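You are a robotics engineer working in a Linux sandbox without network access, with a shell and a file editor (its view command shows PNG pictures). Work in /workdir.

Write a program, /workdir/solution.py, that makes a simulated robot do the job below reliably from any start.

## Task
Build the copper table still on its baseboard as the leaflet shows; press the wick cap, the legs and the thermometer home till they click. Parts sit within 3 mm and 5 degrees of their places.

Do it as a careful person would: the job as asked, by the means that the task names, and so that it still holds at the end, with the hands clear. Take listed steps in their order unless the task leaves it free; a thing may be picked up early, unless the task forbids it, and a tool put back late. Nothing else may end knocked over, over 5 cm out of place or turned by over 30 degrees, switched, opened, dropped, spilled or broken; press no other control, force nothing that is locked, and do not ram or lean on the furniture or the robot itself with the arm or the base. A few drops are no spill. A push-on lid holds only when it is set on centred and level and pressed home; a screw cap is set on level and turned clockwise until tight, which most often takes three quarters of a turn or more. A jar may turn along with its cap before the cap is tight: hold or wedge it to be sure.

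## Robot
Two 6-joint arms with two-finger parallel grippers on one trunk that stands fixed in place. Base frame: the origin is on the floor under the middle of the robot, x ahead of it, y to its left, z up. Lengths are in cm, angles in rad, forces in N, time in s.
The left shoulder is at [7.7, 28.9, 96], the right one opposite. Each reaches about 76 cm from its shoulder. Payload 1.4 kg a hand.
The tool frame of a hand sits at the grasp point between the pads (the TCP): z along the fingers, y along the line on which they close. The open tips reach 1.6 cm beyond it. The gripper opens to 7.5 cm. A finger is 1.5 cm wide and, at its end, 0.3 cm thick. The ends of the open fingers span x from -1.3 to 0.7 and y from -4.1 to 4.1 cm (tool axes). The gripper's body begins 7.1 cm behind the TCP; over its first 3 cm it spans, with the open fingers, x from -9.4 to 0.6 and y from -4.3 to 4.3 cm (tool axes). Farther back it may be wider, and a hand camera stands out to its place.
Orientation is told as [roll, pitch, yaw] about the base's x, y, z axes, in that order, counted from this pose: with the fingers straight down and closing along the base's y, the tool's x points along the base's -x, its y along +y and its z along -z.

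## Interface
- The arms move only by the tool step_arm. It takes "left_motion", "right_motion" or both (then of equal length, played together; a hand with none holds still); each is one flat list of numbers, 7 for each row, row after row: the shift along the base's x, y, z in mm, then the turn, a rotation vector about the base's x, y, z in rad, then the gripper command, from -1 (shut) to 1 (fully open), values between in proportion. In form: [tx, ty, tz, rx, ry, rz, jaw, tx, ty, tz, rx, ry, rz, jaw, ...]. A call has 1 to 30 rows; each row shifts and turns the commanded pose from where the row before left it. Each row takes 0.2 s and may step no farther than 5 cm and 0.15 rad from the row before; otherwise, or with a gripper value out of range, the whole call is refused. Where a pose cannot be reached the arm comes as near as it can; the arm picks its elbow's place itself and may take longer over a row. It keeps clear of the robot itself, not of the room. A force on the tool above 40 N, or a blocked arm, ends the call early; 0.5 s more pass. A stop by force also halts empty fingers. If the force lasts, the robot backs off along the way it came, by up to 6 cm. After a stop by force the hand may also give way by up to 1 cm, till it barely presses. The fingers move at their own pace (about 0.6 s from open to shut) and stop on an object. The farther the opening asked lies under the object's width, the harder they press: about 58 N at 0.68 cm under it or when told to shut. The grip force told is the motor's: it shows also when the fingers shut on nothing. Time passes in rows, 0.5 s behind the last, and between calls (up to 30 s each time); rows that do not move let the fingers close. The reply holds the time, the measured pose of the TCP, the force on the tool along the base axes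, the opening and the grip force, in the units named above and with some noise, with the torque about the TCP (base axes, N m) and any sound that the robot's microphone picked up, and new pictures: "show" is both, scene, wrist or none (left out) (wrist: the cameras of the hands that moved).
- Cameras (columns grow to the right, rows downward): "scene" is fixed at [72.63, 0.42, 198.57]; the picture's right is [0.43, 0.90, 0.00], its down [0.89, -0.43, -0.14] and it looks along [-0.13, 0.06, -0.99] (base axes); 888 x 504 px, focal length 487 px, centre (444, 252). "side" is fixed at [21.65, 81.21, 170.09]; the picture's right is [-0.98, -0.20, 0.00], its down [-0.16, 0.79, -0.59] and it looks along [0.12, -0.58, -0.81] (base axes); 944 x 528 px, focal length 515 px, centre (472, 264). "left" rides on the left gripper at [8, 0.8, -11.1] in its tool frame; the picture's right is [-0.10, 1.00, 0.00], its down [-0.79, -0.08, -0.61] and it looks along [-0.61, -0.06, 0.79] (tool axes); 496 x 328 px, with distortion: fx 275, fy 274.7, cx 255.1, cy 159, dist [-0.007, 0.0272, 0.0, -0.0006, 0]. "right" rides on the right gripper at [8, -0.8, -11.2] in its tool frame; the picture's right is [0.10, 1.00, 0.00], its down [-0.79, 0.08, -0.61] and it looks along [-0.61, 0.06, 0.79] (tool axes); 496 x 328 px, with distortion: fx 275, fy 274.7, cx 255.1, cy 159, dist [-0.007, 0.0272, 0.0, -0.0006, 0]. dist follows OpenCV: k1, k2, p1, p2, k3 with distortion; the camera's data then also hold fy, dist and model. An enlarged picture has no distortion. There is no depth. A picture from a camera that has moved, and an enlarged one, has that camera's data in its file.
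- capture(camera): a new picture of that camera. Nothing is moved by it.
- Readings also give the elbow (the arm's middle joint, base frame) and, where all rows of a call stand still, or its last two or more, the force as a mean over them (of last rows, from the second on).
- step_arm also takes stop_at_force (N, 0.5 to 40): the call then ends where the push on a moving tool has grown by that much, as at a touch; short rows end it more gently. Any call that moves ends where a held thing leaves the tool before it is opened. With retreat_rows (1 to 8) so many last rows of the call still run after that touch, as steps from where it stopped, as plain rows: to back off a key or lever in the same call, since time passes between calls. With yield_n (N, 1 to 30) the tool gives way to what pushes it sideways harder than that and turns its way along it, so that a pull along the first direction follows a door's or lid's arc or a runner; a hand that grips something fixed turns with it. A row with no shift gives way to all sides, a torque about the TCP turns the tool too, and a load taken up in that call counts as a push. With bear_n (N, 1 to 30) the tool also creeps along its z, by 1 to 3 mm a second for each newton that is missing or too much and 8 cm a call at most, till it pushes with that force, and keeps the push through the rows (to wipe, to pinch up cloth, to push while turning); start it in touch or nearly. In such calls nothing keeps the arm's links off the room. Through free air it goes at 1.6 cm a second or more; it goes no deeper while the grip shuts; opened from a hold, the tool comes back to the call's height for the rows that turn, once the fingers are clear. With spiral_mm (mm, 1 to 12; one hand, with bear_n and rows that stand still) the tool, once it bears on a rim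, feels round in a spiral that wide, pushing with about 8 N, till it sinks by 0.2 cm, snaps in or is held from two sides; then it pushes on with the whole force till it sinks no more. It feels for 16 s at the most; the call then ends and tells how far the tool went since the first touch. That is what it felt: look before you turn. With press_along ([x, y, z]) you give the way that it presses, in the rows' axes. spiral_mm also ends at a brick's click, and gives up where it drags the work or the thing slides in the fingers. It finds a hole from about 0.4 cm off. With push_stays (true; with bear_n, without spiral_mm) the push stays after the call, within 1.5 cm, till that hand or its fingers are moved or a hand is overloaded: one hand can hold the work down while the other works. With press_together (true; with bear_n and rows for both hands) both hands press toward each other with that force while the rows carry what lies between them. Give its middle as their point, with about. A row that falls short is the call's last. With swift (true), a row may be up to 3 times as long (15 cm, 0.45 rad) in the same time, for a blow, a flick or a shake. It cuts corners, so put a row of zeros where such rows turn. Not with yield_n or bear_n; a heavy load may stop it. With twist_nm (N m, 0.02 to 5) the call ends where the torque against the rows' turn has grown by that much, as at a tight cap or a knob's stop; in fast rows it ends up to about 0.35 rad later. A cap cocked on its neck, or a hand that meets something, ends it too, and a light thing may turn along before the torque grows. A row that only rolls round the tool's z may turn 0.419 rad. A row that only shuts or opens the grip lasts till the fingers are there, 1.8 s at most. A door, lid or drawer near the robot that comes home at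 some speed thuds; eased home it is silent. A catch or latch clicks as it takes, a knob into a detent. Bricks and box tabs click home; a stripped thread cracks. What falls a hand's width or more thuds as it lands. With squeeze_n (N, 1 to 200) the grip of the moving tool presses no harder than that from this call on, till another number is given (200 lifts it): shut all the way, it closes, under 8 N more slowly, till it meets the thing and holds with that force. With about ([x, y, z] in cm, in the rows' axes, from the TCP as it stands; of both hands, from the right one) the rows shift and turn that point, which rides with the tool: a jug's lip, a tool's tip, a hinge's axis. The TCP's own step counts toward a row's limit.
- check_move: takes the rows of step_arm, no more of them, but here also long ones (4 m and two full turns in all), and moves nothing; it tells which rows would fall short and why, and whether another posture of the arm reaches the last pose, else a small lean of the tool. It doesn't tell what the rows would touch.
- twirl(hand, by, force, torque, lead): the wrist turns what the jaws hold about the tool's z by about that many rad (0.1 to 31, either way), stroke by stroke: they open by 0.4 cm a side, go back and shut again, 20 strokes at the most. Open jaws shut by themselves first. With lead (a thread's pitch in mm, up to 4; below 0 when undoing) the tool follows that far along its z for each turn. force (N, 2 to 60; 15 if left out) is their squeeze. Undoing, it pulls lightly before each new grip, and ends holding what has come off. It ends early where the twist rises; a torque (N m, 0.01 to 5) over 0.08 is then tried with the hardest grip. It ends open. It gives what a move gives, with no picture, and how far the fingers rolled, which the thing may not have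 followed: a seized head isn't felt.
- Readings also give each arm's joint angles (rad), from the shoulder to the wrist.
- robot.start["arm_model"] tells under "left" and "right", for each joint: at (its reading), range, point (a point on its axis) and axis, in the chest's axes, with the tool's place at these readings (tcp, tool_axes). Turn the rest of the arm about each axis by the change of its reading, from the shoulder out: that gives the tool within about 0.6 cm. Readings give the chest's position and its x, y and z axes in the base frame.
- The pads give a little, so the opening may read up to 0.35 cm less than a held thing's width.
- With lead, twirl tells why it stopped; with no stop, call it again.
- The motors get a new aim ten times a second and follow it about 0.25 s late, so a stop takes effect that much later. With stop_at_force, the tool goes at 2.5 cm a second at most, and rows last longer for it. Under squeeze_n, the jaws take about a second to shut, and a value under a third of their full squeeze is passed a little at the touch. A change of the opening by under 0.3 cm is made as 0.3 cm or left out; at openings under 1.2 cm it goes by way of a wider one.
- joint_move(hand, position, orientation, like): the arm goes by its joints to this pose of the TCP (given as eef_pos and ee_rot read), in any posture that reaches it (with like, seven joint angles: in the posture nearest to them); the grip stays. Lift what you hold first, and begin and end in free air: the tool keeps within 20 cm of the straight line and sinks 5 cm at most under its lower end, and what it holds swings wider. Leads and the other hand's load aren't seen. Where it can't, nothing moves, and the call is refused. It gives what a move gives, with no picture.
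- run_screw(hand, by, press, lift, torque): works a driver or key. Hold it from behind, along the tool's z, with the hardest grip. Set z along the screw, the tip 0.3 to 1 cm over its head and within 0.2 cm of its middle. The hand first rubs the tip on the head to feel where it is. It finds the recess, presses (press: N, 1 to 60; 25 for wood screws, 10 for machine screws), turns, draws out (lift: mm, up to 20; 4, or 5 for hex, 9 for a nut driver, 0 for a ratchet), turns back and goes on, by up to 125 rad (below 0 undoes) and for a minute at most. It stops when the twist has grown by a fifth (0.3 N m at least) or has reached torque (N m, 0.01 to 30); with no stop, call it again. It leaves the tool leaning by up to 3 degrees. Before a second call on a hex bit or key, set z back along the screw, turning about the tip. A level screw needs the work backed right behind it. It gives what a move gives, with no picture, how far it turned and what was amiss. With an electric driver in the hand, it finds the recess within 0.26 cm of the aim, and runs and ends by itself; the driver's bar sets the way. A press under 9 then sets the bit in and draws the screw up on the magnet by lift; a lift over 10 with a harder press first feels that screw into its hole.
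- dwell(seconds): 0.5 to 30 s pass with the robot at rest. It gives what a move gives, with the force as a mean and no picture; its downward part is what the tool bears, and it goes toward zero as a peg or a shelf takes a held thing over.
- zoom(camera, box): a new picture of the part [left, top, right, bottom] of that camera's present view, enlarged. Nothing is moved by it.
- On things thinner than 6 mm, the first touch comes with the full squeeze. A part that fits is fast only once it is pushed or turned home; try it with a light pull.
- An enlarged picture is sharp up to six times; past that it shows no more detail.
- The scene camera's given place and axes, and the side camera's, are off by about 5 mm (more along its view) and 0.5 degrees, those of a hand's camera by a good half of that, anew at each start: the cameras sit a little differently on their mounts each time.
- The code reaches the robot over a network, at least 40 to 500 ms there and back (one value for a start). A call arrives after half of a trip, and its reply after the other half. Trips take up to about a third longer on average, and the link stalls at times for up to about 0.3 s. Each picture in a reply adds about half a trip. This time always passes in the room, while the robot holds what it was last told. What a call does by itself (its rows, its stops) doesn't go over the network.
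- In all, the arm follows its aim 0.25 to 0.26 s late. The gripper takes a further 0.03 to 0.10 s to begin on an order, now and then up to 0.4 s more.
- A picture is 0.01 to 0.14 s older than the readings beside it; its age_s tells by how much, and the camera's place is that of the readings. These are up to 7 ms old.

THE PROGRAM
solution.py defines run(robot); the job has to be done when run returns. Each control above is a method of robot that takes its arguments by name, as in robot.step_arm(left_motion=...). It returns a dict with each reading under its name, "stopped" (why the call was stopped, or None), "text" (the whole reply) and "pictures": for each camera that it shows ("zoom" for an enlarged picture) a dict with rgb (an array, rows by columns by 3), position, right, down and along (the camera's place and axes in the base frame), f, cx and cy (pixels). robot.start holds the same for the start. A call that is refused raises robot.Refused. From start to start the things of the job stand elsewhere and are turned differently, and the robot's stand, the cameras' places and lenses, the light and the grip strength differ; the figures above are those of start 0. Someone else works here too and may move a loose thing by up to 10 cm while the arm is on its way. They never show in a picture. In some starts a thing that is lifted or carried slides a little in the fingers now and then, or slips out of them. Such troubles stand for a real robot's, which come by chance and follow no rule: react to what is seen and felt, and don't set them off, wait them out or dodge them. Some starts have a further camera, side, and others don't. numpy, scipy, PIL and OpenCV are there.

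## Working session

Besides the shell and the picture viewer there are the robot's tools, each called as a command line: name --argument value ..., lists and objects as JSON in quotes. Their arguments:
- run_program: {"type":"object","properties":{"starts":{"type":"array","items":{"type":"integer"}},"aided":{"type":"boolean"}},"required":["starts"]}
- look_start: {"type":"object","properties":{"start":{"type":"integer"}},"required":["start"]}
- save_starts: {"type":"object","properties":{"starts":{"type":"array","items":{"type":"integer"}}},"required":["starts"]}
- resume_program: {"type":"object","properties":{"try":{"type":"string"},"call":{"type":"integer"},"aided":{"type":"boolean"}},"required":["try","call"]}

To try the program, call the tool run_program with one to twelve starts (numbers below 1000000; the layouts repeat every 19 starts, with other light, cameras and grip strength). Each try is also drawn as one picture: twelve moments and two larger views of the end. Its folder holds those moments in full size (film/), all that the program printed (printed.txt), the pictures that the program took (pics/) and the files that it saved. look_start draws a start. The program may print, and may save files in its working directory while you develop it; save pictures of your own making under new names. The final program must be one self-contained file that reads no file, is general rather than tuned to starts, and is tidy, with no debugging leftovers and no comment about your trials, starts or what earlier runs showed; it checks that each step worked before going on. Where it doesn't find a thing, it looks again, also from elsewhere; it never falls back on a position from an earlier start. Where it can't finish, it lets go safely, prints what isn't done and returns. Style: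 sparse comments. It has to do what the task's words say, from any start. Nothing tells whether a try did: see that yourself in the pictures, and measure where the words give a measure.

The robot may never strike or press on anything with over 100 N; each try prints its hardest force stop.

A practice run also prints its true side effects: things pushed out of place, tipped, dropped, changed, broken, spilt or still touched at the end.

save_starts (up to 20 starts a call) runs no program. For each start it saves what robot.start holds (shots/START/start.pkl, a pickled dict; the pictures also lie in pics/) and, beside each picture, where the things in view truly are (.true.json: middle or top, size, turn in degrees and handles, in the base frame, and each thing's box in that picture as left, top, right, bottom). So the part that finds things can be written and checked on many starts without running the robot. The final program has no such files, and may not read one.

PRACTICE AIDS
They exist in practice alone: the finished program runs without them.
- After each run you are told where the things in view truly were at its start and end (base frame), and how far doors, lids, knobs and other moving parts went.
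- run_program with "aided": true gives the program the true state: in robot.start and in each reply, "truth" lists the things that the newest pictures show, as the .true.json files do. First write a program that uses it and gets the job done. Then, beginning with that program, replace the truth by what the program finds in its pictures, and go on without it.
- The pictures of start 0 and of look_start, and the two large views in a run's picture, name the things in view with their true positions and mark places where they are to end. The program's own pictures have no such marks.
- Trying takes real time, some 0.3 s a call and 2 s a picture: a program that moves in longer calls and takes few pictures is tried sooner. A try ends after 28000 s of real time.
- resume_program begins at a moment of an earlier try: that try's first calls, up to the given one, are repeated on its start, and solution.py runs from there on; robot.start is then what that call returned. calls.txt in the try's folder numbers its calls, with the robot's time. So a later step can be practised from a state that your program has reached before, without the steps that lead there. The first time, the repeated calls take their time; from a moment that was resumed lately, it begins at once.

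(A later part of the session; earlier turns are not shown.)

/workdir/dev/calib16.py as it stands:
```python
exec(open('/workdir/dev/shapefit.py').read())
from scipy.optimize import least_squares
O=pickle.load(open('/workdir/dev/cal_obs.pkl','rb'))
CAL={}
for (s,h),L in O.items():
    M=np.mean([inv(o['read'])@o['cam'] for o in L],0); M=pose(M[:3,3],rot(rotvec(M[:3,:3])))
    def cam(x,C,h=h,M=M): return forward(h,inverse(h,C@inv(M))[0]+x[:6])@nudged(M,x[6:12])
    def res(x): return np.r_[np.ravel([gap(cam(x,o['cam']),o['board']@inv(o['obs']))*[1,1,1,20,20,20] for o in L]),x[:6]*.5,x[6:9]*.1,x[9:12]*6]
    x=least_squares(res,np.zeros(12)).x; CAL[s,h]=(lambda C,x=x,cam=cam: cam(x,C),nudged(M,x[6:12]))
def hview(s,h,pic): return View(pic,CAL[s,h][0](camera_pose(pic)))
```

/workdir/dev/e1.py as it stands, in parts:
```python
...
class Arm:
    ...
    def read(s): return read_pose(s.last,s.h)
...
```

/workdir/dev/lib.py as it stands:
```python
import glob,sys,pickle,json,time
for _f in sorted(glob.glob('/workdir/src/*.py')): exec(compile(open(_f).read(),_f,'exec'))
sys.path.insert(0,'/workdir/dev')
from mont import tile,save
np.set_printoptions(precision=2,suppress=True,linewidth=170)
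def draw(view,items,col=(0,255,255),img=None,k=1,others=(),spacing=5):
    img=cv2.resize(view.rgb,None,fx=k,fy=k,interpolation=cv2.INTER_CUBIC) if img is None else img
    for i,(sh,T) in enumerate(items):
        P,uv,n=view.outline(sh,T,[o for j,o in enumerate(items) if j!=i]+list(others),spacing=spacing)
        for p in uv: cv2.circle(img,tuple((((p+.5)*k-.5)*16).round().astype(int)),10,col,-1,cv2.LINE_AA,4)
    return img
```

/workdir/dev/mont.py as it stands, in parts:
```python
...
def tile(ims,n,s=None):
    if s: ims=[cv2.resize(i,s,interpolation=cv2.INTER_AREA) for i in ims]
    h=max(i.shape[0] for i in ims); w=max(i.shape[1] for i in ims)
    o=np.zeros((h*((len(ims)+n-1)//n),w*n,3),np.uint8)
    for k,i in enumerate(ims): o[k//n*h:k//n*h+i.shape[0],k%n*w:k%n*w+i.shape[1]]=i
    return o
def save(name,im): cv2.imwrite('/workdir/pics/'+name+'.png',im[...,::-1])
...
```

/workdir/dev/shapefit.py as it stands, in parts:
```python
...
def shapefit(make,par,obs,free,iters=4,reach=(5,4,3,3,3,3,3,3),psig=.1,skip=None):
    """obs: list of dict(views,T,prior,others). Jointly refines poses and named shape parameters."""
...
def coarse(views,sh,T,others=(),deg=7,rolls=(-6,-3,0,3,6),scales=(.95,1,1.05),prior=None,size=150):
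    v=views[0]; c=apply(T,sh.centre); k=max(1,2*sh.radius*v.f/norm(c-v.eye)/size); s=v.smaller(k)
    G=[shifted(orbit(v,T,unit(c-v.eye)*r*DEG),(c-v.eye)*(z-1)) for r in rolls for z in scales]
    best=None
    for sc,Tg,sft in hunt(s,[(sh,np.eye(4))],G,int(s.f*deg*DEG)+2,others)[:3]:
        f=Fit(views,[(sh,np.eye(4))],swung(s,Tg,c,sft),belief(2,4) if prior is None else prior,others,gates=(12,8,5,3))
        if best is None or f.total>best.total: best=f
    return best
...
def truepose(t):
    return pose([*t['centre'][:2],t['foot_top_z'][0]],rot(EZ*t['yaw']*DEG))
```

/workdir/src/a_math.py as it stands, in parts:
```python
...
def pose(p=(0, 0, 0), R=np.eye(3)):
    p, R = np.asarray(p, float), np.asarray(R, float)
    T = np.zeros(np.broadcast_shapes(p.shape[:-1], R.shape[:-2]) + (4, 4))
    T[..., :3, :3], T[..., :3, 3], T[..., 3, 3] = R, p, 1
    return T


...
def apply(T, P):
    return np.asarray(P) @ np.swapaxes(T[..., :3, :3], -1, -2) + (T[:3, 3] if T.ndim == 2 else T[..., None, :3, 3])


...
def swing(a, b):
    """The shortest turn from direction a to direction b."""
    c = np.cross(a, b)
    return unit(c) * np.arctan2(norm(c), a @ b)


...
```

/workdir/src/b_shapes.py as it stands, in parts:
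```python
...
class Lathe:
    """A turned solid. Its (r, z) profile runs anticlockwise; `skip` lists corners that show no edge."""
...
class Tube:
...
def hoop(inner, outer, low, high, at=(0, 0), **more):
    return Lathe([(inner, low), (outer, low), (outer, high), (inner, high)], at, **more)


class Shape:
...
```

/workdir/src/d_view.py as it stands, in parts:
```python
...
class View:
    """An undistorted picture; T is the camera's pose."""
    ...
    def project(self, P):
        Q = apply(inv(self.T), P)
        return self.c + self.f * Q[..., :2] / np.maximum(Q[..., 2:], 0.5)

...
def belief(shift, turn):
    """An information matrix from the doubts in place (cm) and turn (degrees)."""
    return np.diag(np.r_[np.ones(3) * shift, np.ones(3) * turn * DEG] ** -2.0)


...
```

```bash
cd /workdir; cat dev/e1.py dev/t2.py dev/side.py dev/mont.py dev/t.py solution.py; sed -n 1,45p starts.txt | cut -c1-220
```

```text
exec(open('/workdir/dev/lib.py').read())
LOG=open('log.txt','w')
def log(*a): print(*a,file=LOG,flush=True)
class Arm:
    def __init__(s,robot,h):
        s.r=robot; s.h=h; s.last=robot.start; s.cmd=s.read; s.jaw=1
    @property
    def read(s): return read_pose(s.last,s.h)
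    def rows(s,Ts,**k):
        rows=[]
        for T in Ts:
            d=gap(s.cmd,T); rows.append([*(d[:3]*10),*d[3:],s.jaw]); s.cmd=T
        for i in range(0,len(rows),30):
            kk=k if i+30>=len(rows) else {}
            s.last=s.r.step_arm(**{s.h+'_motion':[float(x) for q in rows[i:i+30] for x in q]},**kk)
        log(s.h,'t %.1f'%s.last['t'],'q',inverse(s.h,s.read)[0],'lag*1000',(inverse(s.h,s.cmd)[0]-inverse(s.h,s.read)[0])*1000,'F',s.last[s.h+'_contact_force'],s.last['stopped'] or '')
        return s.last
    def go(s,T,v=3.5,w=.13,**k):
        d=gap(s.cmd,T); n=int(max(1,np.ceil(norm(d[:3])/v),np.ceil(norm(d[3:])/w)))
        return s.rows([nudged(s.cmd,d*(i+1)/n) for i in range(n)]+[T],**k)
    def joints(s,T,**k):
        a,b=inverse(s.h,s.cmd)[0],inverse(s.h,T)[0]
        for n in range(1,200):
            Ts=forward(s.h,np.linspace(a,b,n+1)); d=gap(Ts[:-1],Ts[1:])
            if norm(d[:,:3],axis=1).max()<4 and norm(d[:,3:],axis=1).max()<.14: break
        return s.rows(list(Ts[1:])+[T],**k)
def zoom_at(robot,cam,c,p,size):
    v=View(c); W,H=v.size; uv=v.project(np.array(p,float)); z=apply(inv(v.T),p)[2]
    h=min(max(size*v.f/z,H/6),H)/2; w=h*W/H
    u0=np.clip(uv[0]-w,0,W-2*w); v0=np.clip(uv[1]-h,0,H-2*h)
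    return robot.zoom(camera=cam,box=[int(u0),int(v0),int(u0+2*w),int(v0+2*h)])['pictures']['zoom']
exec(open('/workdir/dev/lib.py').read())
from scipy.optimize import least_squares
O=pickle.load(open('dev/cal_obs.pkl','rb'))
def torque(h,q):
    T,P,A=chain(h,q)
    com=[(P[1]+P[2])/2,(P[2]+P[3])/2,(P[3]+P[4])/2,apply(T,[-4.4,0,-11])]; m=[1.5,1.0,.8,.8]; first=[1,2,3,5]
    return np.array([sum(np.cross(c-P[j],-9.81*mm*EZ)@A[j]/100 for c,mm,f in zip(com,m,first) if f>=j) for j in range(6)])
for (s,h),L in O.items():
    q=np.array([inverse(h,o['read'])[0] for o in L]); lag=np.array([inverse(h,o['cmd'])[0] for o in L])-q; tq=np.array([torque(h,x) for x in q])
    def res(x,use):
        off,mt,bd,cp,bl=x[:6]*use[0],x[6:12]*use[1],x[12:18]*use[2],x[18:24]*use[3],x[24:30]*use[4]
        out=[]
        for o,qq,l,t in zip(L,q,lag,tq):
            M=inv(o['read'])@o['cam']
            C=forward(h,qq+off+cp*t+bl*np.tanh(l/.004))@nudged(M,mt)
            Ct=nudged(o['board'],bd)@inv(o['obs'])
            out.append(gap(C@inv(M),Ct@inv(M))*[1,1,1,1/DEG/2,1/DEG/2,1/DEG/2])
        return np.r_[np.ravel(out),x[:6]*.5,x[6:9]*.1,x[9:12]*6,x[12:15]*np.array([1,1,1])*.7,x[15:18]*np.array([100,100,6]),x[18:]*1]
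    print(s,h,'errs',np.abs([gap(o['read'],o['board']@inv(o['obs'])@inv(o['cam'])@o['read']) for o in L]).mean(0)*[1,1,1,1/DEG,1/DEG,1/DEG])
    for use in ((1,1,1,0,0),(1,1,1,1,0),(1,1,1,1,1)):
        r=least_squares(res,np.zeros(30),args=(use,)); e=r.fun[:6*len(L)].reshape(-1,6); x=r.x
        print('  rms',np.sqrt((e**2).mean(0))*[1,1,1,2,2,2],'off',x[:6]/DEG,'mount',x[6:9],x[9:12]/DEG,*(('\n        comp',x[18:24]/DEG,'bl',x[24:]/DEG,'board',x[12:15]) if use[4] else ()))
# rectify zooms onto the vertical plane through a part's axis, with a cm grid
exec(open('/workdir/dev/lib.py').read())
def plane(view,o,u,v,w,h,px=50):
    X,Y=np.meshgrid(np.arange(-w*px,w*px)/px,np.arange(h[1]*px,h[0]*px,-1)/px)
    uv=view.project(o+X[...,None]*u+Y[...,None]*v).astype(np.float32)
    im=cv2.remap(view.rgb,uv,None,cv2.INTER_CUBIC)
    for x in range(-int(w),int(w)+1):
        for y in range(int(h[0]),int(h[1])+1):
            cv2.circle(im,(int((x+w)*px),int((h[1]-y)*px)),3 if x%5==0 and y%5==0 else 1,(0,255,255),-1)
    return im
if __name__=='__main__':
    Z=pickle.load(open('runs/005_start3/zooms.pkl','rb'))
    cam,n,c,t=[z for z in Z if z[1]=='still baseboard'][0]
    v=View(c); a=t['yaw']*DEG; u=np.array([np.cos(a),np.sin(a),0]); o=np.array(t['centre']); o[2]=75.8
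    save('m',plane(v,o,u,np.cross(EZ,u),18,(-9,9),px=40))
import pickle,sys,numpy as np,cv2
def tile(ims,n,s=None):
    if s: ims=[cv2.resize(i,s,interpolation=cv2.INTER_AREA) for i in ims]
    h=max(i.shape[0] for i in ims); w=max(i.shape[1] for i in ims)
    o=np.zeros((h*((len(ims)+n-1)//n),w*n,3),np.uint8)
    for k,i in enumerate(ims): o[k//n*h:k//n*h+i.shape[0],k%n*w:k%n*w+i.shape[1]]=i
    return o
def save(name,im): cv2.imwrite('/workdir/pics/'+name+'.png',im[...,::-1])
if __name__=='__main__':
    Z=pickle.load(open('runs/005_start10/zooms.pkl','rb'))
    ims=[]
    for cam,n,c,t in Z:
        if cam=='scene' and n not in('full','drilled parts block'):
            im=c['rgb']; H,W=im.shape[:2]; ims.append(im[:,W//2-H//2:W//2+H//2]); print(n,end=', ')
    save('m',tile([i for k,i in enumerate(ims) if k not in (0,13,14)][:12],4))
exec(open('/workdir/dev/lib.py').read())
ims=[]
for s,k in ((16,6),(16,19),(3,18)):
    D=pickle.load(open(f'runs/007_start{s}/sides.pkl','rb')); ims.append(cv2.resize(np.ascontiguousarray(D[k][2]['rgb'][::-1,::-1][10:310,100:400]),(500,500),interpolation=cv2.INTER_CUBIC))
for s in (3,12,10):
    for cam,n,z,t in pickle.load(open(f'runs/005_start{s}/zooms.pkl','rb')):
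        if n=='copper coil':
            uv=View(z).project(np.array(t['centre'])).astype(int); ims.append(cv2.resize(cv2.getRectSubPix(z['rgb'],(380,380),tuple(map(float,uv))),(500,500),interpolation=cv2.INTER_CUBIC))
save('m',tile(ims[:8],4))
exec(open('/workdir/dev/e1.py').read())
def run(robot):
    A={h:Arm(robot,h) for h in HANDS}
    park={'left':pose([14,50,99],tool(1.2)),'right':pose([12,-50,99],tool(-1.3))}
    for h in HANDS: A[h].joints(park[h])
    tr=robot.capture(camera='scene')['truth']
    out=[]; rng=np.random.default_rng(1)
    for h in HANDS:
        a=A[h]; mount=inv(read_pose(robot.start,h))@camera_pose(robot.start['pictures'][h])
        for t in tr:
            if t['name'] in('still baseboard','ring rest','leaflet'): continue
            c=np.array(t['centre']); C=[]
            for _ in range(4000):
                yaw=rng.uniform(-np.pi,np.pi); lean=rng.uniform(0,.9); R=tool(yaw,lean); dist=rng.uniform(20,42)
                d=R@unit(mount[:3,2]-rng.uniform(.12,.35)*mount[:3,1])
                T=pose(c-d*dist-R@mount[:3,3],R); cam=(T@mount)[:3,3]
                if inverse(h,T)[1]>.05 and 88.5<T[2,3] and 24<T[0,3]<56 and cam[2]>89 and cam[0]>21 and abs(T[1,3])<56:
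                    C.append((-d[2]+dist*.006,T,dist))
            if not C: continue
            C.sort(key=lambda x:x[0])
            if C[0][0]>.72: continue
            for _,T,dist in C[:1]:
                a.joints(shifted(a.cmd,[0,0,max(0,94-a.cmd[2,3])])); a.joints(shifted(T,[0,0,max(0,94-T[2,3])]))
                r=a.joints(T,show='wrist')
                out.append((h,t['name'],zoom_at(robot,h,r['pictures'][h],c,max(t['size'])*1.1+2),t,r['pictures'][h]))
        a.joints(shifted(a.cmd,[0,0,max(0,94-a.cmd[2,3])])); a.joints(park[h])
    pickle.dump(out,open('sides.pkl','wb'))
===== 0 ['scene', 'right', 'left', 'side'] [0.01, 0.0, 96.0] [31.72, 10.34, 96.96] [25.94, -46.81, 96.77] [('scene', (504, 888, 3), array([ 73.,   0., 199.]), 487.2), ('side', (528, 944, 3), array([ 22.,  81., 170.]), 51
   copper boiler [28.9, 20.4, 78.4] [9.5, 9.5, 8.8] -106.0 0 [74.0, 82.8] 
   copper coil [80.7, -34.8, 76.6] [5.5, 5.5, 9.7] 130.0 92 [73.2, 80.1] 
   copper cooler [31.6, -15.3, 77.9] [9.6, 5.8, 7.8] -27.0 0 [74.0, 81.8] 
   dial thermometer [62.5, 2.4, 75.8] [3.6, 3.6, 5.5] -168.0 90 [74.0, 77.6] 
   drilled parts block [53.9, -25.0, 75.1] [22.5, 6.0, 2.2] -95.0 0 [74.0, 76.2] 
   herb sieve [41.3, 58.7, 76.8] [5.1, 5.1, 5.6] 163.0 0 [74.0, 79.6] 
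   onion head [43.6, -18.8, 78.9] [17.1, 7.4, 9.7] -97.0 0 [74.0, 83.7] 
   receiving glass [62.5, -20.2, 76.3] [3.8, 3.8, 4.6] 81.0 0 [74.0, 78.6] 
   ring rest [44.3, 39.3, 74.9] [8.6, 8.6, 1.8] -108.0 0 [74.0, 75.8] 
   spirit burner [61.3, 15.0, 75.8] [5.2, 5.2, 3.6] 80.0 0 [74.0, 77.6] 
   stand leg [54.1, -22.8, 79.6] [1.0, 1.0, 10.0] -95.0 0 [74.6, 84.6] 
   stand leg [54.4, -19.3, 79.6] [1.0, 1.0, 10.0] -95.0 0 [74.6, 84.6] 
   stand leg [54.7, -15.8, 79.6] [1.0, 1.0, 10.0] -95.0 0 [74.6, 84.6] 
   stand ring [44.3, 39.3, 75.9] [13.6, 13.6, 0.3] -88.0 0 [75.8, 76.1] 
   still baseboard [48.0, 10.0, 78.4] [32.0, 15.0, 8.9] -90.0 0 [74.0, 82.9] 
   wick cap [33.0, -2.2, 75.3] [2.7, 2.7, 2.6] -42.0 0 [74.0, 76.6] 
===== 1 ['scene', 'right', 'left', 'side'] [-0.0, -0.02, 96.0] [29.42, 15.68, 102.69] [28.09, -43.67, 96.71] [('scene', (504, 888, 3), array([ 27.,  24., 189.]), 487.3), ('side', (528, 944, 3), array([ 70.,  76., 162.]),
   copper boiler [44.1, 40.9, 78.4] [9.5, 9.5, 8.8] -1.0 0 [74.0, 82.8] 
   copper coil [41.1, -35.0, 76.6] [5.5, 5.5, 9.7] -69.0 90 [72.9, 80.4] 
   copper cooler [39.9, -18.2, 77.9] [9.6, 5.8, 7.8] -40.0 0 [74.0, 81.8] 
   dial thermometer [75.4, -22.3, 75.8] [3.6, 3.6, 5.5] 21.0 90 [74.0, 77.6] 
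   herb sieve [42.9, 56.0, 76.8] [5.1, 5.1, 5.6] -7.0 0 [74.0, 79.6] 
   onion head [51.8, -20.2, 78.9] [17.1, 7.4, 9.7] -92.0 0 [74.0, 83.7] 
   receiving glass [42.1, -29.9, 76.3] [3.8, 3.8, 4.6] 64.0 0 [74.0, 78.6] 
   spirit burner [39.3, -4.9, 75.8] [5.2, 5.2, 3.6] 151.0 0 [74.0, 77.6] 
   stand leg [64.5, -19.5, 79.6] [1.0, 1.0, 10.0] -90.0 0 [74.6, 84.6] 
   stand leg [64.5, -16.0, 79.6] [1.0, 1.0, 10.0] -90.0 0 [74.6, 84.6] 
   stand leg [64.5, -12.5, 79.6] [1.0, 1.0, 10.0] -90.0 0 [74.6, 84.6] 
   stand ring [64.3, 38.4, 75.9] [13.6, 13.6, 0.3] -66.0 0 [75.8, 76.1] 
   still baseboard [55.6, 9.1, 78.4] [32.0, 15.0, 8.9] -93.0 0 [74.0, 82.9] 
   wick cap [45.1, 31.2, 75.3] [2.7, 2.7, 2.6] -51.0 0 [74.0, 76.6] 
===== 2 ['scene', 'right', 'left', 'side'] [-0.01, -0.0, 95.97] [31.43, 11.28, 96.99] [30.77, -12.58, 97.01] [('scene', (504, 888, 3), array([ 72.,   1., 187.]), 631.2), ('side', (528, 944, 3), array([ -7., -81., 149.]),
   copper boiler [35.7, 29.8, 78.4] [9.5, 9.5, 8.8] 61.0 0 [74.0, 82.8] 
   copper coil [59.4, -44.2, 76.6] [5.5, 5.5, 9.7] 139.0 92 [72.6, 80.5] 
   copper cooler [25.4, -34.6, 77.9] [9.6, 5.8, 7.8] 128.0 0 [74.0, 81.8] 
   dial thermometer [39.7, -54.5, 75.8] [3.6, 3.6, 5.5] -89.0 90 [74.0, 77.6] 
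   drilled parts block [49.4, -35.2, 75.1] [22.5, 6.0, 2.2] -90.0 0 [74.0, 76.2] 
   herb sieve [33.3, 42.3, 76.8] [5.1, 5.1, 5.6] -61.0 0 [74.0, 79.6] 
   onion head [37.0, -31.6, 78.9] [17.1, 7.4, 9.7] -93.0 0 [74.0, 83.7] 
   receiving glass [23.5, 1.3, 76.3] [3.8, 3.8, 4.6] 110.0 0 [74.0, 78.6] 
   ring rest [51.4, 24.2, 74.9] [8.6, 8.6, 1.8] -114.0 0 [74.0, 75.8] 
   spirit burner [31.1, 10.1, 75.8] [5.2, 5.2, 3.6] -118.0 0 [74.0, 77.6] 
   stand leg [49.4, -33.0, 79.6] [1.0, 1.0, 10.0] -90.0 0 [74.6, 84.6] 
   stand leg [49.4, -29.5, 79.6] [1.0, 1.0, 10.0] -90.0 0 [74.6, 84.6] 
```

View /workdir/pics/leaflet.png

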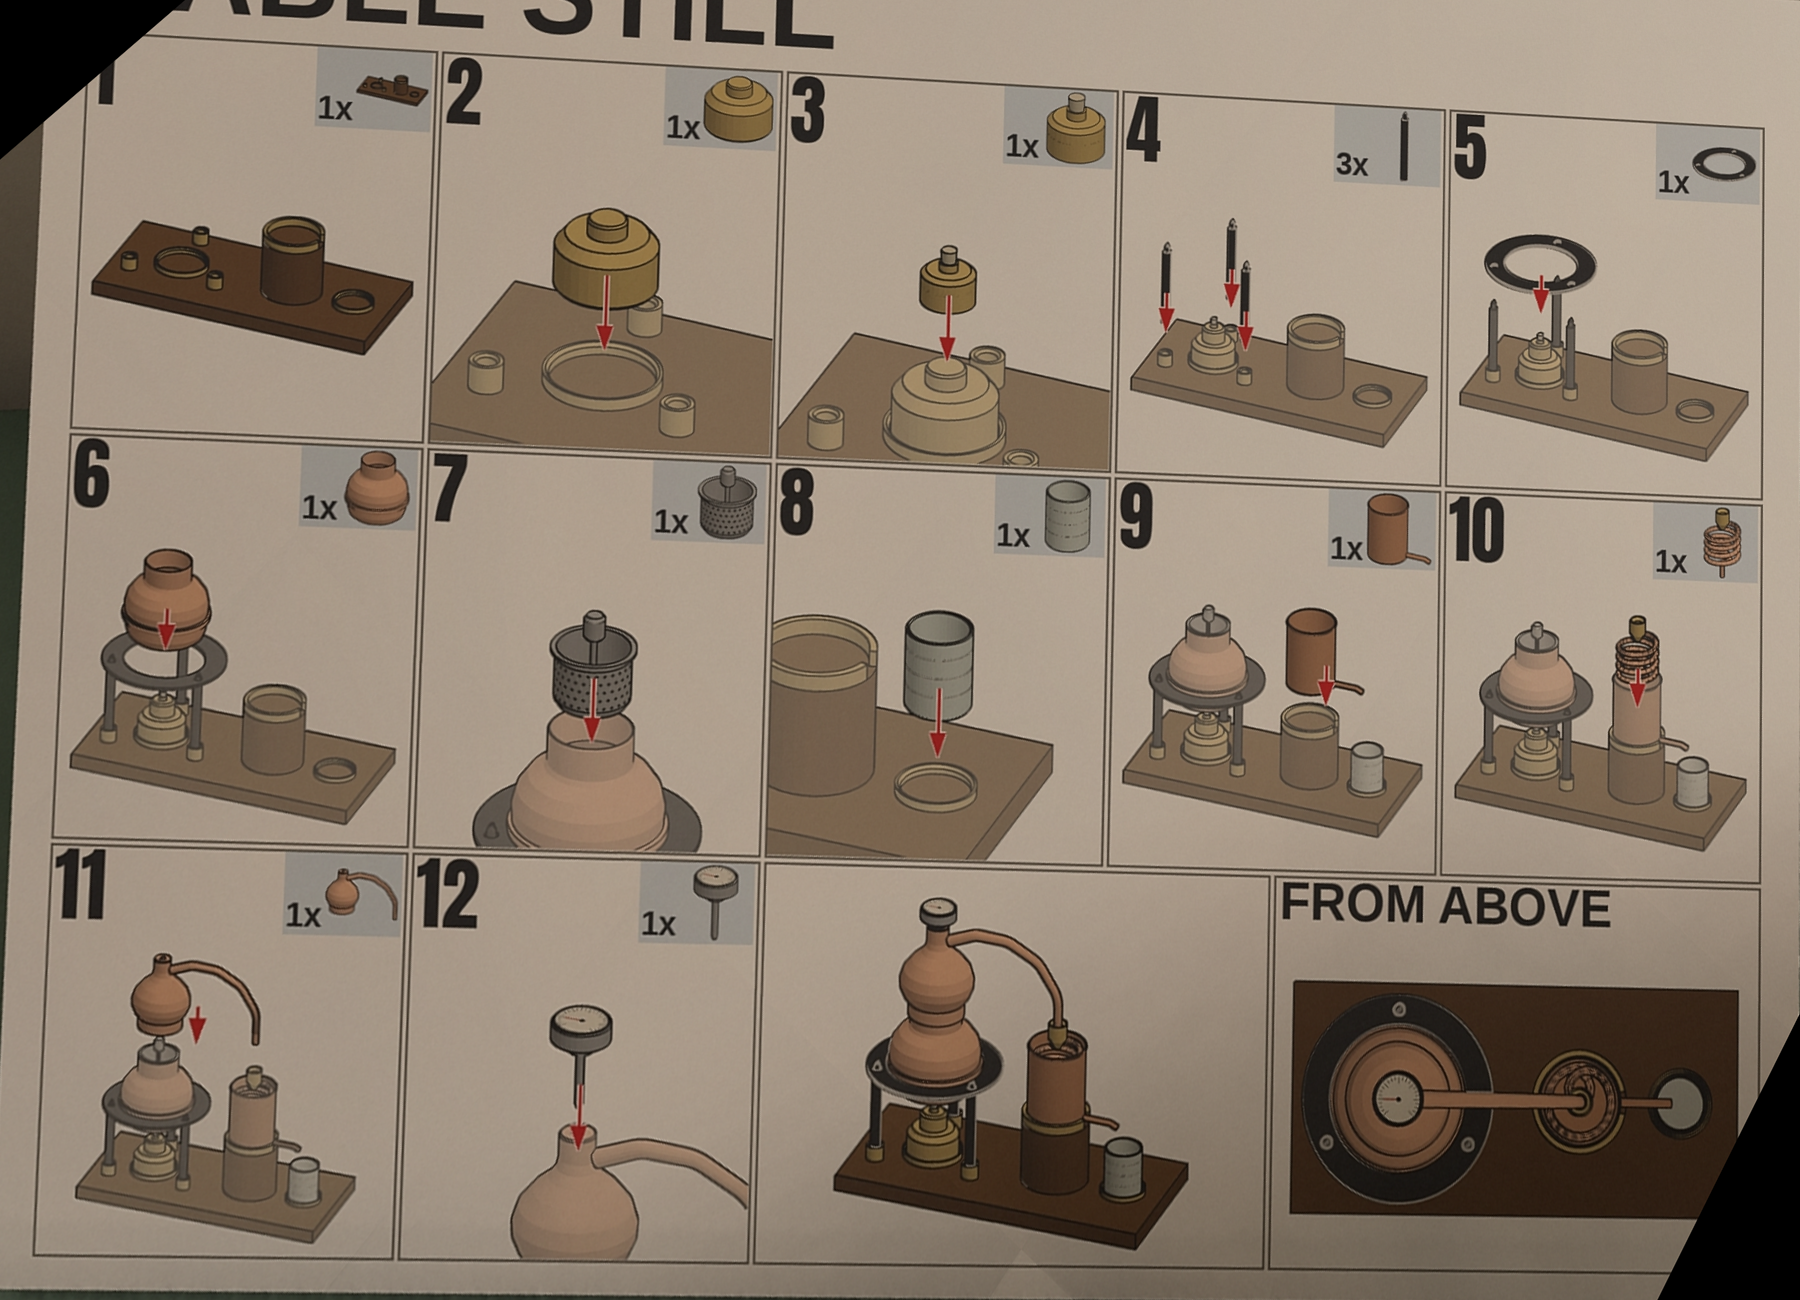

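View /workdir/start0/pics/000_side.png

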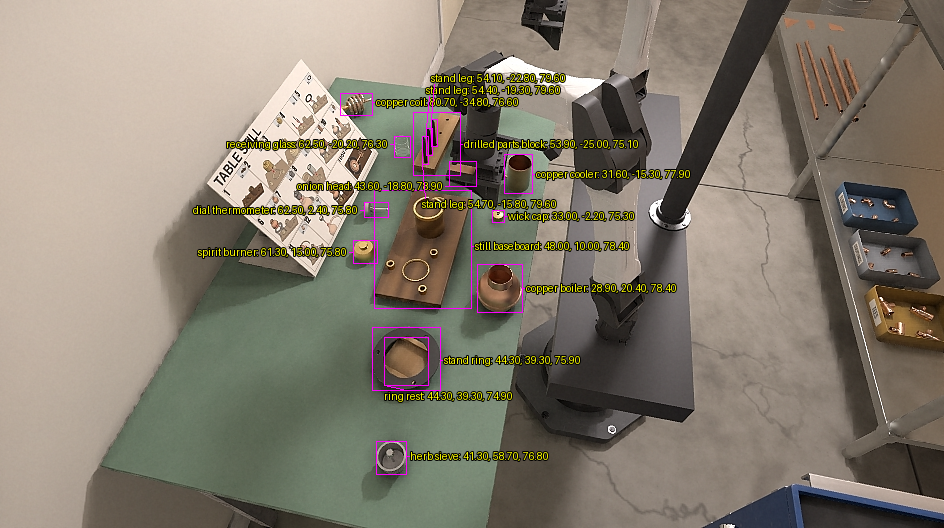

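```bash
cd /workdir; cat > dev/t.py <<'E'
exec(open('/workdir/dev/lib.py').read())
ims=[]
for s in (16,3):
    D=pickle.load(open(f'runs/007_start{s}/sides.pkl','rb'))
    for k,(h,n,z,t,full) in enumerate(D):
        print(s,k,h,n,np.round(t['centre'],1),round(t['yaw']),t['tilt'], round(z['f']))
        if s==16:
            im=np.ascontiguousarray(z['rgb'][:,86:410]); cv2.putText(im,str(k),(5,20),0,.7,(255,255,0),2); ims.append(im)
save('m',tile(ims,6))
E
python dev/t.py
```

```text
16 0 left spirit burner [26.7 13.7 75.8] -103 0 1348
16 1 left stand ring [54.  38.8 75.9] -86 0 737
16 2 left herb sieve [60.4 23.4 76.8] -95 0 1460
16 3 left onion head [ 43.6 -22.   78.9] -86 0 607
16 4 left receiving glass [22.9 -0.7 76.3] 128 0 1563
16 5 left copper cooler [ 29.3 -15.   77.9] -26 0 938
16 6 left copper coil [ 37.9 -30.6  76.6] -41 95 990
16 7 left wick cap [29.6 -3.2 75.3] -180 0 1642
16 8 left stand leg [ 53.5 -14.3  79.6] -92 0 958
16 9 left stand leg [ 53.4 -17.7  79.6] -92 0 979
16 10 left stand leg [ 53.2 -21.2  79.6] -92 0 796
16 11 left dial thermometer [57.3 -5.9 75.8] 125 90 1561
16 12 right spirit burner [26.7 13.7 75.8] -103 0 1618
16 13 right stand ring [54.  38.8 75.9] -86 0 756
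16 14 right copper boiler [27.6 30.7 78.4] -80 0 909
16 15 right herb sieve [60.4 23.4 76.8] -95 0 1508
16 16 right onion head [ 43.6 -22.   78.9] -86 0 521
16 17 right receiving glass [22.9 -0.7 76.3] 128 0 1618
16 18 right copper cooler [ 29.3 -15.   77.9] -26 0 795
16 19 right copper coil [ 37.9 -30.6  76.6] -41 95 957
16 20 right wick cap [29.6 -3.2 75.3] -180 0 1618
16 21 right stand leg [ 53.5 -14.3  79.6] -92 0 882
16 22 right stand leg [ 53.4 -17.7  79.6] -92 0 768
16 23 right stand leg [ 53.2 -21.2  79.6] -92 0 730
16 24 right dial thermometer [57.3 -5.9 75.8] 125 90 958
3 0 left spirit burner [38.  13.6 75.8] -131 0 1414
3 1 left stand ring [52.2 38.6 75.9] -73 0 761
3 2 left copper boiler [36.1 46.4 78.4] -6 0 788
3 3 left onion head [ 45.9 -27.2  78.9] -86 0 685
3 4 left receiving glass [36.7 -1.6 76.3] -38 0 1642
3 5 left copper cooler [ 34.2 -20.7  77.9] 25 0 1035
3 6 left wick cap [66.8  8.1 75.3] 5 0 1618
3 7 left stand leg [ 56.4 -21.8  79.6] -88 0 873
3 8 left stand leg [ 56.5 -25.3  79.6] -88 0 1099
3 9 left stand leg [ 56.6 -28.8  79.6] -88 0 938
3 10 left dial thermometer [65.4 -2.  75.8] 131 90 1618
3 11 right spirit burner [38.  13.6 75.8] -131 0 1618
3 12 right stand ring [52.2 38.6 75.9] -73 0 756
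3 13 right copper boiler [36.1 46.4 78.4] -6 0 919
3 14 right herb sieve [33.1 25.5 76.8] -3 0 1370
3 15 right onion head [ 45.9 -27.2  78.9] -86 0 586
3 16 right receiving glass [36.7 -1.6 76.3] -38 0 1618
3 17 right copper cooler [ 34.2 -20.7  77.9] 25 0 802
3 18 right copper coil [ 72.2 -36.8  76.6] 3 92 1012
3 19 right wick cap [66.8  8.1 75.3] 5 0 1620
3 20 right stand leg [ 56.4 -21.8  79.6] -88 0 891
3 21 right stand leg [ 56.5 -25.3  79.6] -88 0 928
3 22 right stand leg [ 56.6 -28.8  79.6] -88 0 900
3 23 right dial thermometer [65.4 -2.  75.8] 131 90 1561
```

View /workdir/pics/m.png

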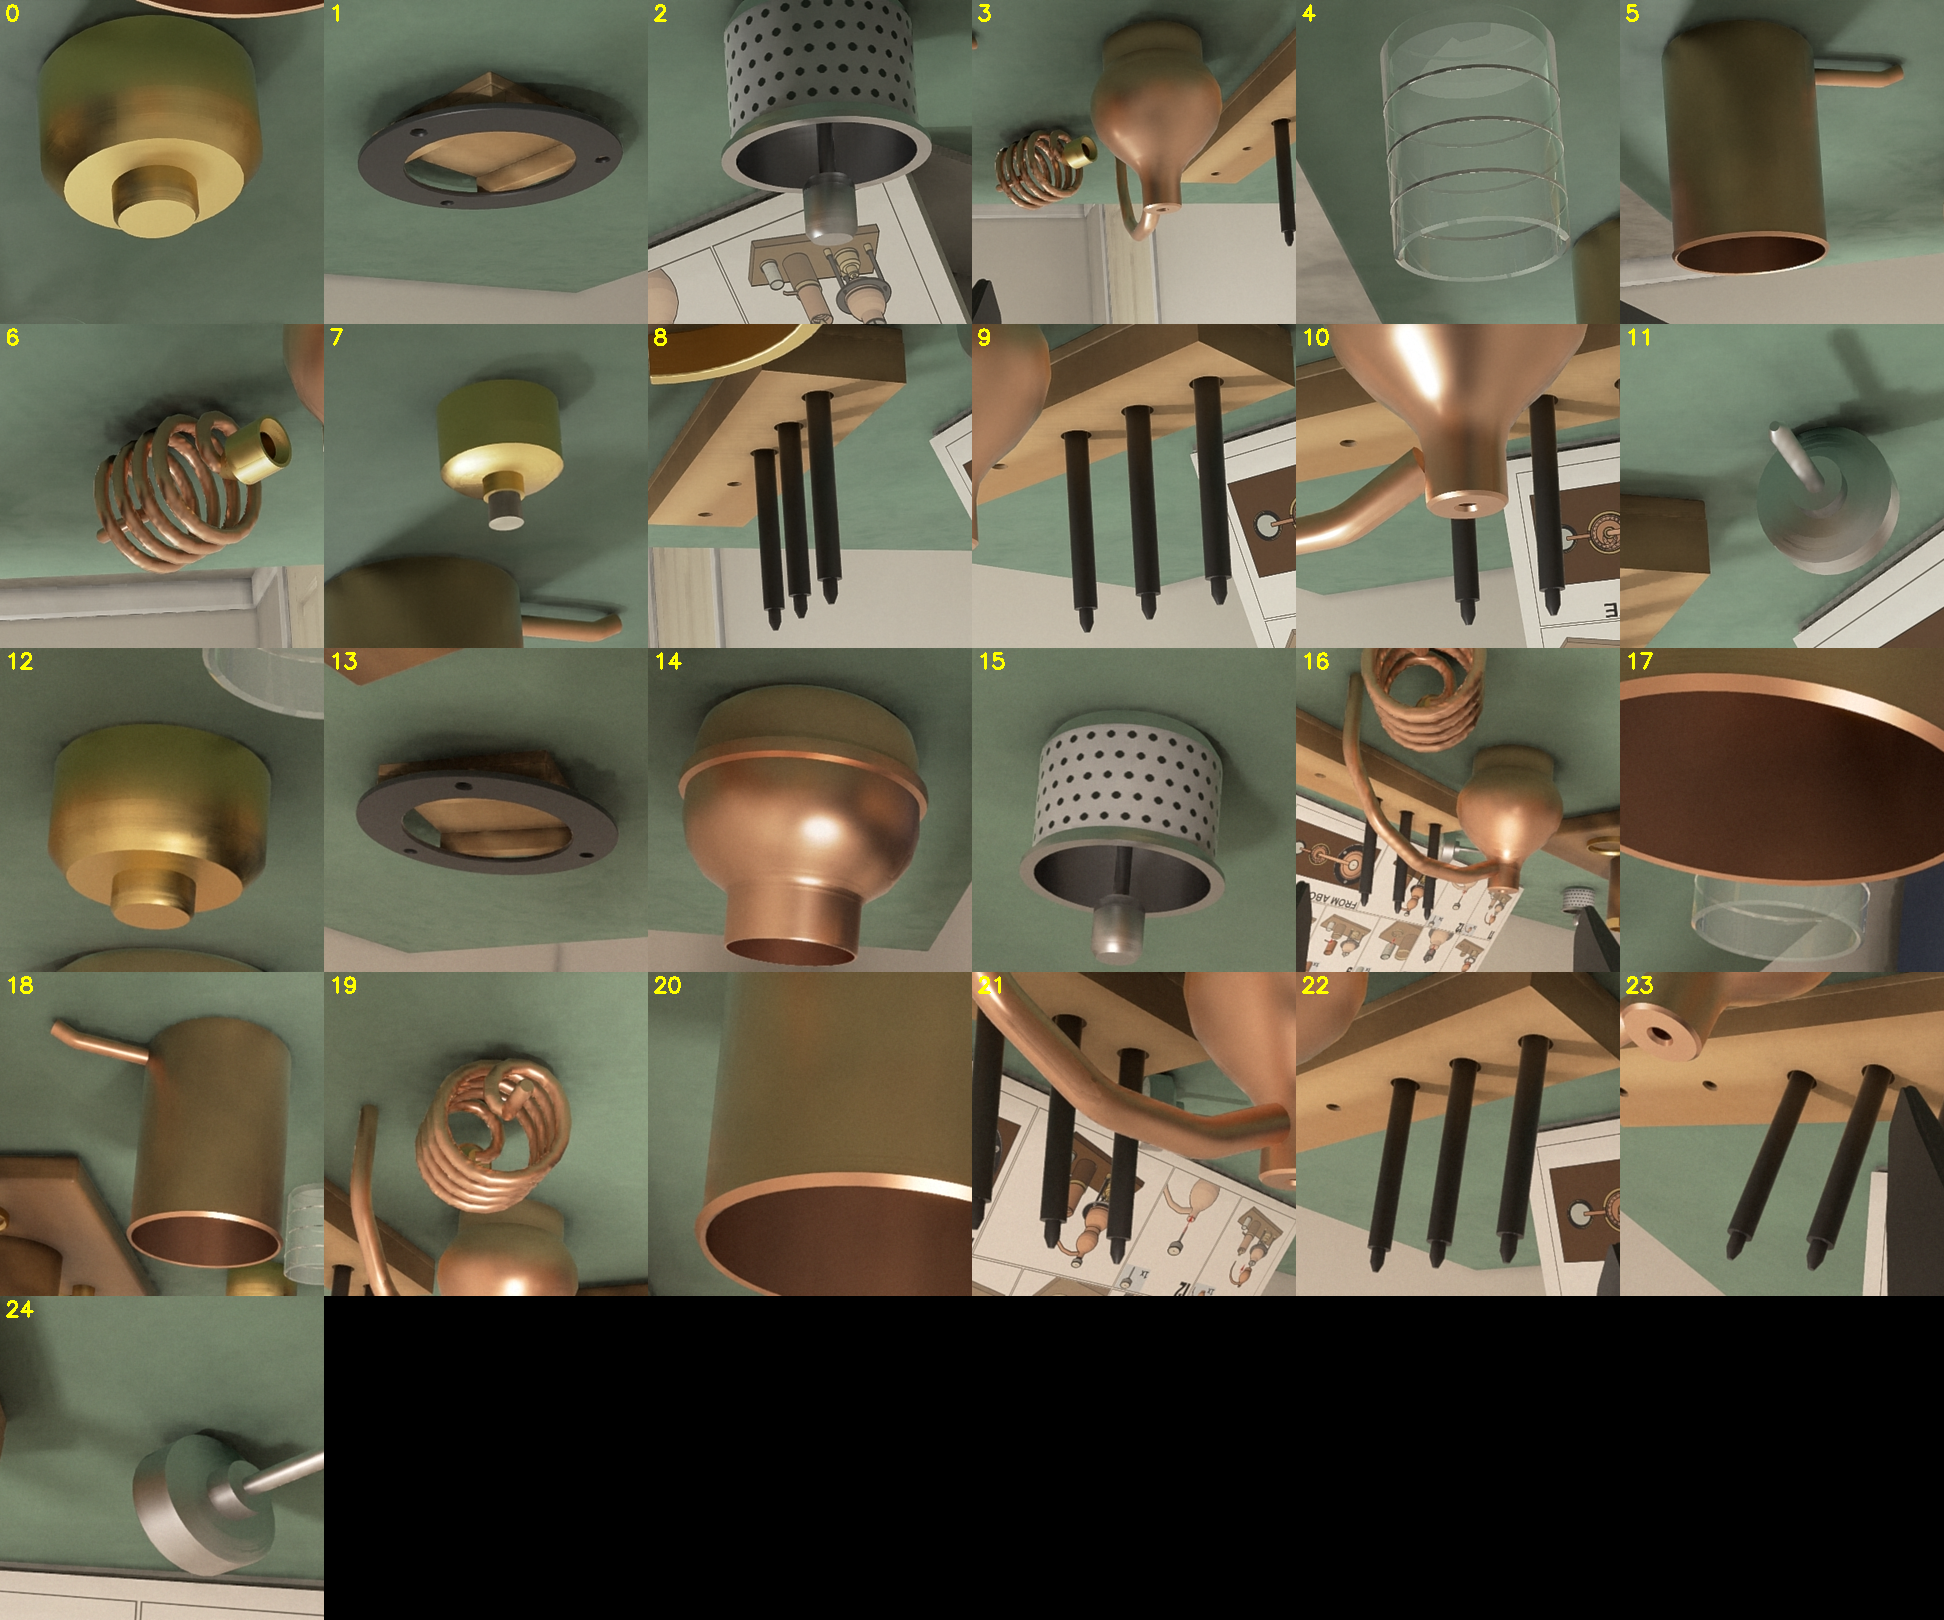

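```bash
cd /workdir; cat > dev/parts_fit.py <<'E'
exec(open('/workdir/dev/calib16.py').read())
G=lambda p:type('P',(),p)
def burner(p):
    g=G(p); return Shape(Lathe([(0,0),(2.6,0),(2.6,g.z1),(g.r2,g.z2),(g.r3,g.z2),(g.r3,g.z3),(g.r4,3.6),(0,3.6)]))
def cap(p):
    g=G(p); return Shape(Lathe([(0,1.1),(1.05,1.1),(1.05,0),(1.35,0),(1.35,g.z1),(g.r2,g.z2),(g.r3,g.z2),(g.r3,g.z3),(g.r4,g.z3),(g.r4,2.6),(0,2.6)]))
def sieve(p):
    g=G(p); return Shape(Lathe([(0,0),(g.r0,0),(g.r1,g.z1),(g.r1,g.z2),(g.r2,g.z2),(g.r2,g.z3),(g.ri,g.z3),(g.ri,.2),(g.rs,.2),(g.rs,g.z4),(g.rk,g.z4),(g.rk,g.z5),(g.rt,5.6),(0,5.6)]))
def glass(p):
    g=G(p); return Shape(Lathe([(0,0),(1.9,0),(1.9,4.6),(g.ri,4.6),(g.ri,g.zf),(0,g.zf)],clear=True,lines=[(g.rl,g.l1),(g.rl,g.l2),(g.rl,g.l3)]))
def boiler(p):
    g=G(p); return Shape(Lathe([(0,0),(g.r0,0),(g.r1,g.z1),(g.r2,g.z2),(4.75,g.z2),(4.75,g.z3),(g.r3,g.z3),(g.r4,4.0),(g.r5,5.0),(g.r6,6.0),(g.rn,g.zn),(g.rn,8.8),(g.ri,8.8),(g.ri,6.8),(0,1)],skip=(13,)))
def head(p):
    g=G(p); return Shape(Lathe([(0,3),(2.6,1.2),(2.6,0),(g.rc,0),(g.rc,g.zc),(g.r2,2.3),(g.r3,3.3),(g.r4,4.3),(g.r5,5.3),(g.r6,6.3),(g.r7,7.3),(g.rn,g.zn),(g.rn,g.zt),(g.rh,g.zt),(g.rh,8),(0,8)],skip=(1,14)),
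      Tube([(.8,0,g.a0),(g.x1,0,g.a1),(g.x2,0,g.a2),(g.x3,0,g.a3),(g.x4,0,g.a4),(g.x5,0,g.a5),(13,0,g.a6),(13,0,0)],g.rp))
def leg(p):
    g=G(p); return Shape(Lathe([(0,0),(.5,0),(.5,g.z1),(g.r1,g.z1),(g.r1,g.z2),(g.r2,10),(0,10)]))
def ring(p):
    g=G(p); return Shape(hoop(g.ri,6.8,0,.3),*[Lathe([(g.rh,0),(g.rh+.01,0),(g.rh+.01,.301),(g.rh,.301)],(5.8*np.cos(a*DEG),5.8*np.sin(a*DEG)),skip=(0,1,2)) for a in (90,210,330)])
def cooler(p):
    g=G(p); return Shape(Lathe([(0,0),(g.r,0),(g.r,g.z1),(2.9,g.z1),(2.9,7.8),(g.ri,7.8),(g.ri,.2),(0,.2)]),Tube([(2.8,0,g.a0),(g.x1,0,g.a1),(g.x2,0,g.a2)],g.rp))
def thermo(p):
    g=G(p); return Shape(Lathe([(0,0),(g.r0,0),(g.r1,g.z1),(g.r1,g.z2),(g.r2,g.z2),(g.r2,g.z3),(g.r3,g.z3),(1.8,g.z4),(1.8,5.5),(0,5.5)],lines=[]))
PP={'spirit burner':(burner,dict(z1=1.9,r2=2.1,z2=2.6,r3=1.,z3=3.4,r4=.85),0),
'wick cap':(cap,dict(z1=1.25,r2=.9,z2=1.6,r3=.45,z3=2.0,r4=.38),0),
'herb sieve':(sieve,dict(r0=2.1,r1=2.3,z1=.3,z2=3.45,r2=2.55,z3=3.6,ri=2.2,rs=.2,z4=4.3,rk=.62,z5=5.45,rt=.5),0),
'receiving glass':(glass,dict(ri=1.72,zf=.4,rl=1.92,l1=1.3,l2=2.4,l3=3.5),0),
'copper boiler':(boiler,dict(r0=3.3,r1=4.0,z1=.6,r2=4.25,z2=2.6,z3=2.85,r3=4.5,r4=4.5,r5=4.25,r6=3.6,rn=2.55,zn=6.8,ri=2.45),0),
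'onion head':(head,dict(rc=2.85,zc=1.3,r2=3.4,r3=3.7,r4=3.6,r5=3.1,r6=2.2,r7=1.4,rn=1.05,zn=8,zt=9.5,rh=.3,a0=8.1,x1=3.7,a1=9.2,x2=5.5,a2=9.3,x3=7.2,a3=9.3,x4=10.7,a4=7.4,x5=12.5,a5=4.8,a6=3,rp=.43),-4.85),
'stand leg':(leg,dict(z1=9,r1=.3,z2=9.55,r2=.13),0),
'stand ring':(ring,dict(ri=4.4,rh=.42),0),
'copper cooler':(cooler,dict(r=2.8,z1=7.6,ri=2.7,a0=.85,x1=5.8,a1=.85,x2=6.55,a2=.45,rp=.32),-1.9),
'dial thermometer':(thermo,dict(r0=.1,r1=.23,z1=.3,z2=3.8,r2=.7,z3=4.4,r3=1.7,z4=4.5),0)}
def partpose(t,dx=0):
    if t['name']=='dial thermometer':
        a=t['yaw']*DEG; d=np.array([np.cos(a),np.sin(a),0]); return pose(np.array(t['centre'])+d*2.75,rot(swing(EZ,-d)))
    return truepose(t)@pose([dx,0,0])
def observations(name,sh,dx,minscore=.3):
    obs=[]
    L=[(hview(16,h,z),t,0) for h,n,z,t,_ in pickle.load(open('/workdir/runs/007_start16/sides.pkl','rb')) if n==name]
    L+=[(View(z),t,1) for h,n,z,t,_ in pickle.load(open('/workdir/runs/007_start3/sides.pkl','rb')) if n==name]
    L+=[(View(z),t,2) for s in (3,10,12) for c,n,z,t in pickle.load(open(f'/workdir/runs/005_start{s}/zooms.pkl','rb')) if n==name]
    for v,t,k in L:
        T=partpose(t,dx); pr=belief([.3,1.5,1.][k],[.5,3,.6][k])
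        try: f=coarse([v],sh,T,deg=[1,6,1.2][k],rolls=(0,) if k!=1 else (-5,0,5),scales=(1,),prior=pr)
        except Exception as e: f=None
        if f is not None and f.score>minscore: obs.append(dict(views=[v],T=f.T,prior=pr,k=k,score=f.score))
    return obs
def show(obs,sh,n=5):
    ims=[]
    for o in obs:
        v=o['views'][0]; c=v.project(apply(o['T'],sh.centre)); R=sh.radius*v.f/norm(apply(o['T'],sh.centre)-v.eye)*1.0
        k=150/R; im=draw(v,[(sh,o['T'])],k=k,spacing=6/k); ims.append(cv2.getRectSubPix(im,(320,320),tuple(map(float,(c+.5)*k))))
    return ims[:n]
if __name__=='__main__':
    ims=[]
    for name in sys.argv[1:]:
        name=[n for n in PP if name in n][0]; mk,par,dx=PP[name]
        obs=observations(name,mk(par),dx); print(name,[(o['k'],round(o['score'],2)) for o in obs])
        par=shapefit(mk,par,obs,list(par),iters=6,psig=.15)
        r=show(obs,mk(par),6); ims+=r+[np.zeros((320,320,3),np.uint8)]*(6-len(r))
    save('m',tile(ims,6))
E
time python dev/parts_fit.py burner cap sieve glass boiler 2>&1 | grep -v ^score
```

```text
spirit burner [(0, np.float64(0.57)), (0, np.float64(0.46)), (1, np.float64(0.53)), (1, np.float64(0.51)), (2, np.float64(0.75)), (2, np.float64(0.66)), (2, np.float64(0.66)), (2, np.float64(0.58)), (2, np.float64(0.69)), (2, np.float64(0.59))]
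z1=2.119(0.014), r2=2.118(0.004), z2=2.757(0.005), r3=1.001(0.005), z3=3.445(0.029), r4=0.912(0.006)
wick cap [(0, np.float64(0.52)), (1, np.float64(0.56)), (2, np.float64(0.68)), (2, np.float64(0.45)), (2, np.float64(0.54)), (2, np.float64(0.42)), (2, np.float64(0.5)), (2, np.float64(0.5))]
z1=1.375(0.019), r2=1.197(0.008), z2=1.571(0.011), r3=0.403(0.007), z3=2.042(0.012), r4=0.376(0.005)
herb sieve [(0, np.float64(0.66)), (0, np.float64(0.58)), (1, np.float64(0.71)), (2, np.float64(0.7)), (2, np.float64(0.52)), (2, np.float64(0.63)), (2, np.float64(0.67)), (2, np.float64(0.59))]
r0=2.013(0.015), r1=2.292(0.006), z1=0.447(0.021), z2=3.421(0.009), r2=2.563(0.006), z3=3.560(0.007), ri=2.199(0.006), rs=0.193(0.005), z4=4.255(0.015), rk=0.635(0.005), z5=5.389(0.029), rt=0.495(0.007)
receiving glass [(0, np.float64(0.37)), (1, np.float64(0.36)), (1, np.float64(0.37)), (2, np.float64(0.51)), (2, np.float64(0.43)), (2, np.float64(0.39)), (2, np.float64(0.4)), (2, np.float64(0.46)), (2, np.float64(0.45))]
ri=1.719(0.004), zf=0.320(0.007), rl=1.922(0.003), l1=1.343(0.006), l2=2.459(0.005), l3=3.575(0.005)
copper boiler [(0, np.float64(0.42)), (1, np.float64(0.52)), (1, np.float64(0.46)), (2, np.float64(0.56)), (2, np.float64(0.45)), (2, np.float64(0.45)), (2, np.float64(0.4)), (2, np.float64(0.51)), (2, np.float64(0.5))]
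r0=3.381(0.029), r1=4.052(0.010), z1=0.506(0.018), r2=4.576(0.040), z2=2.496(0.010), z3=2.980(0.009), r3=4.450(0.005), r4=4.542(0.005), r5=4.302(0.006), r6=3.591(0.020), rn=2.493(0.002), zn=6.729(0.010), ri=2.485(0.003)
real	0m40.891s
user	0m37.360s
sys	0m3.432s
```

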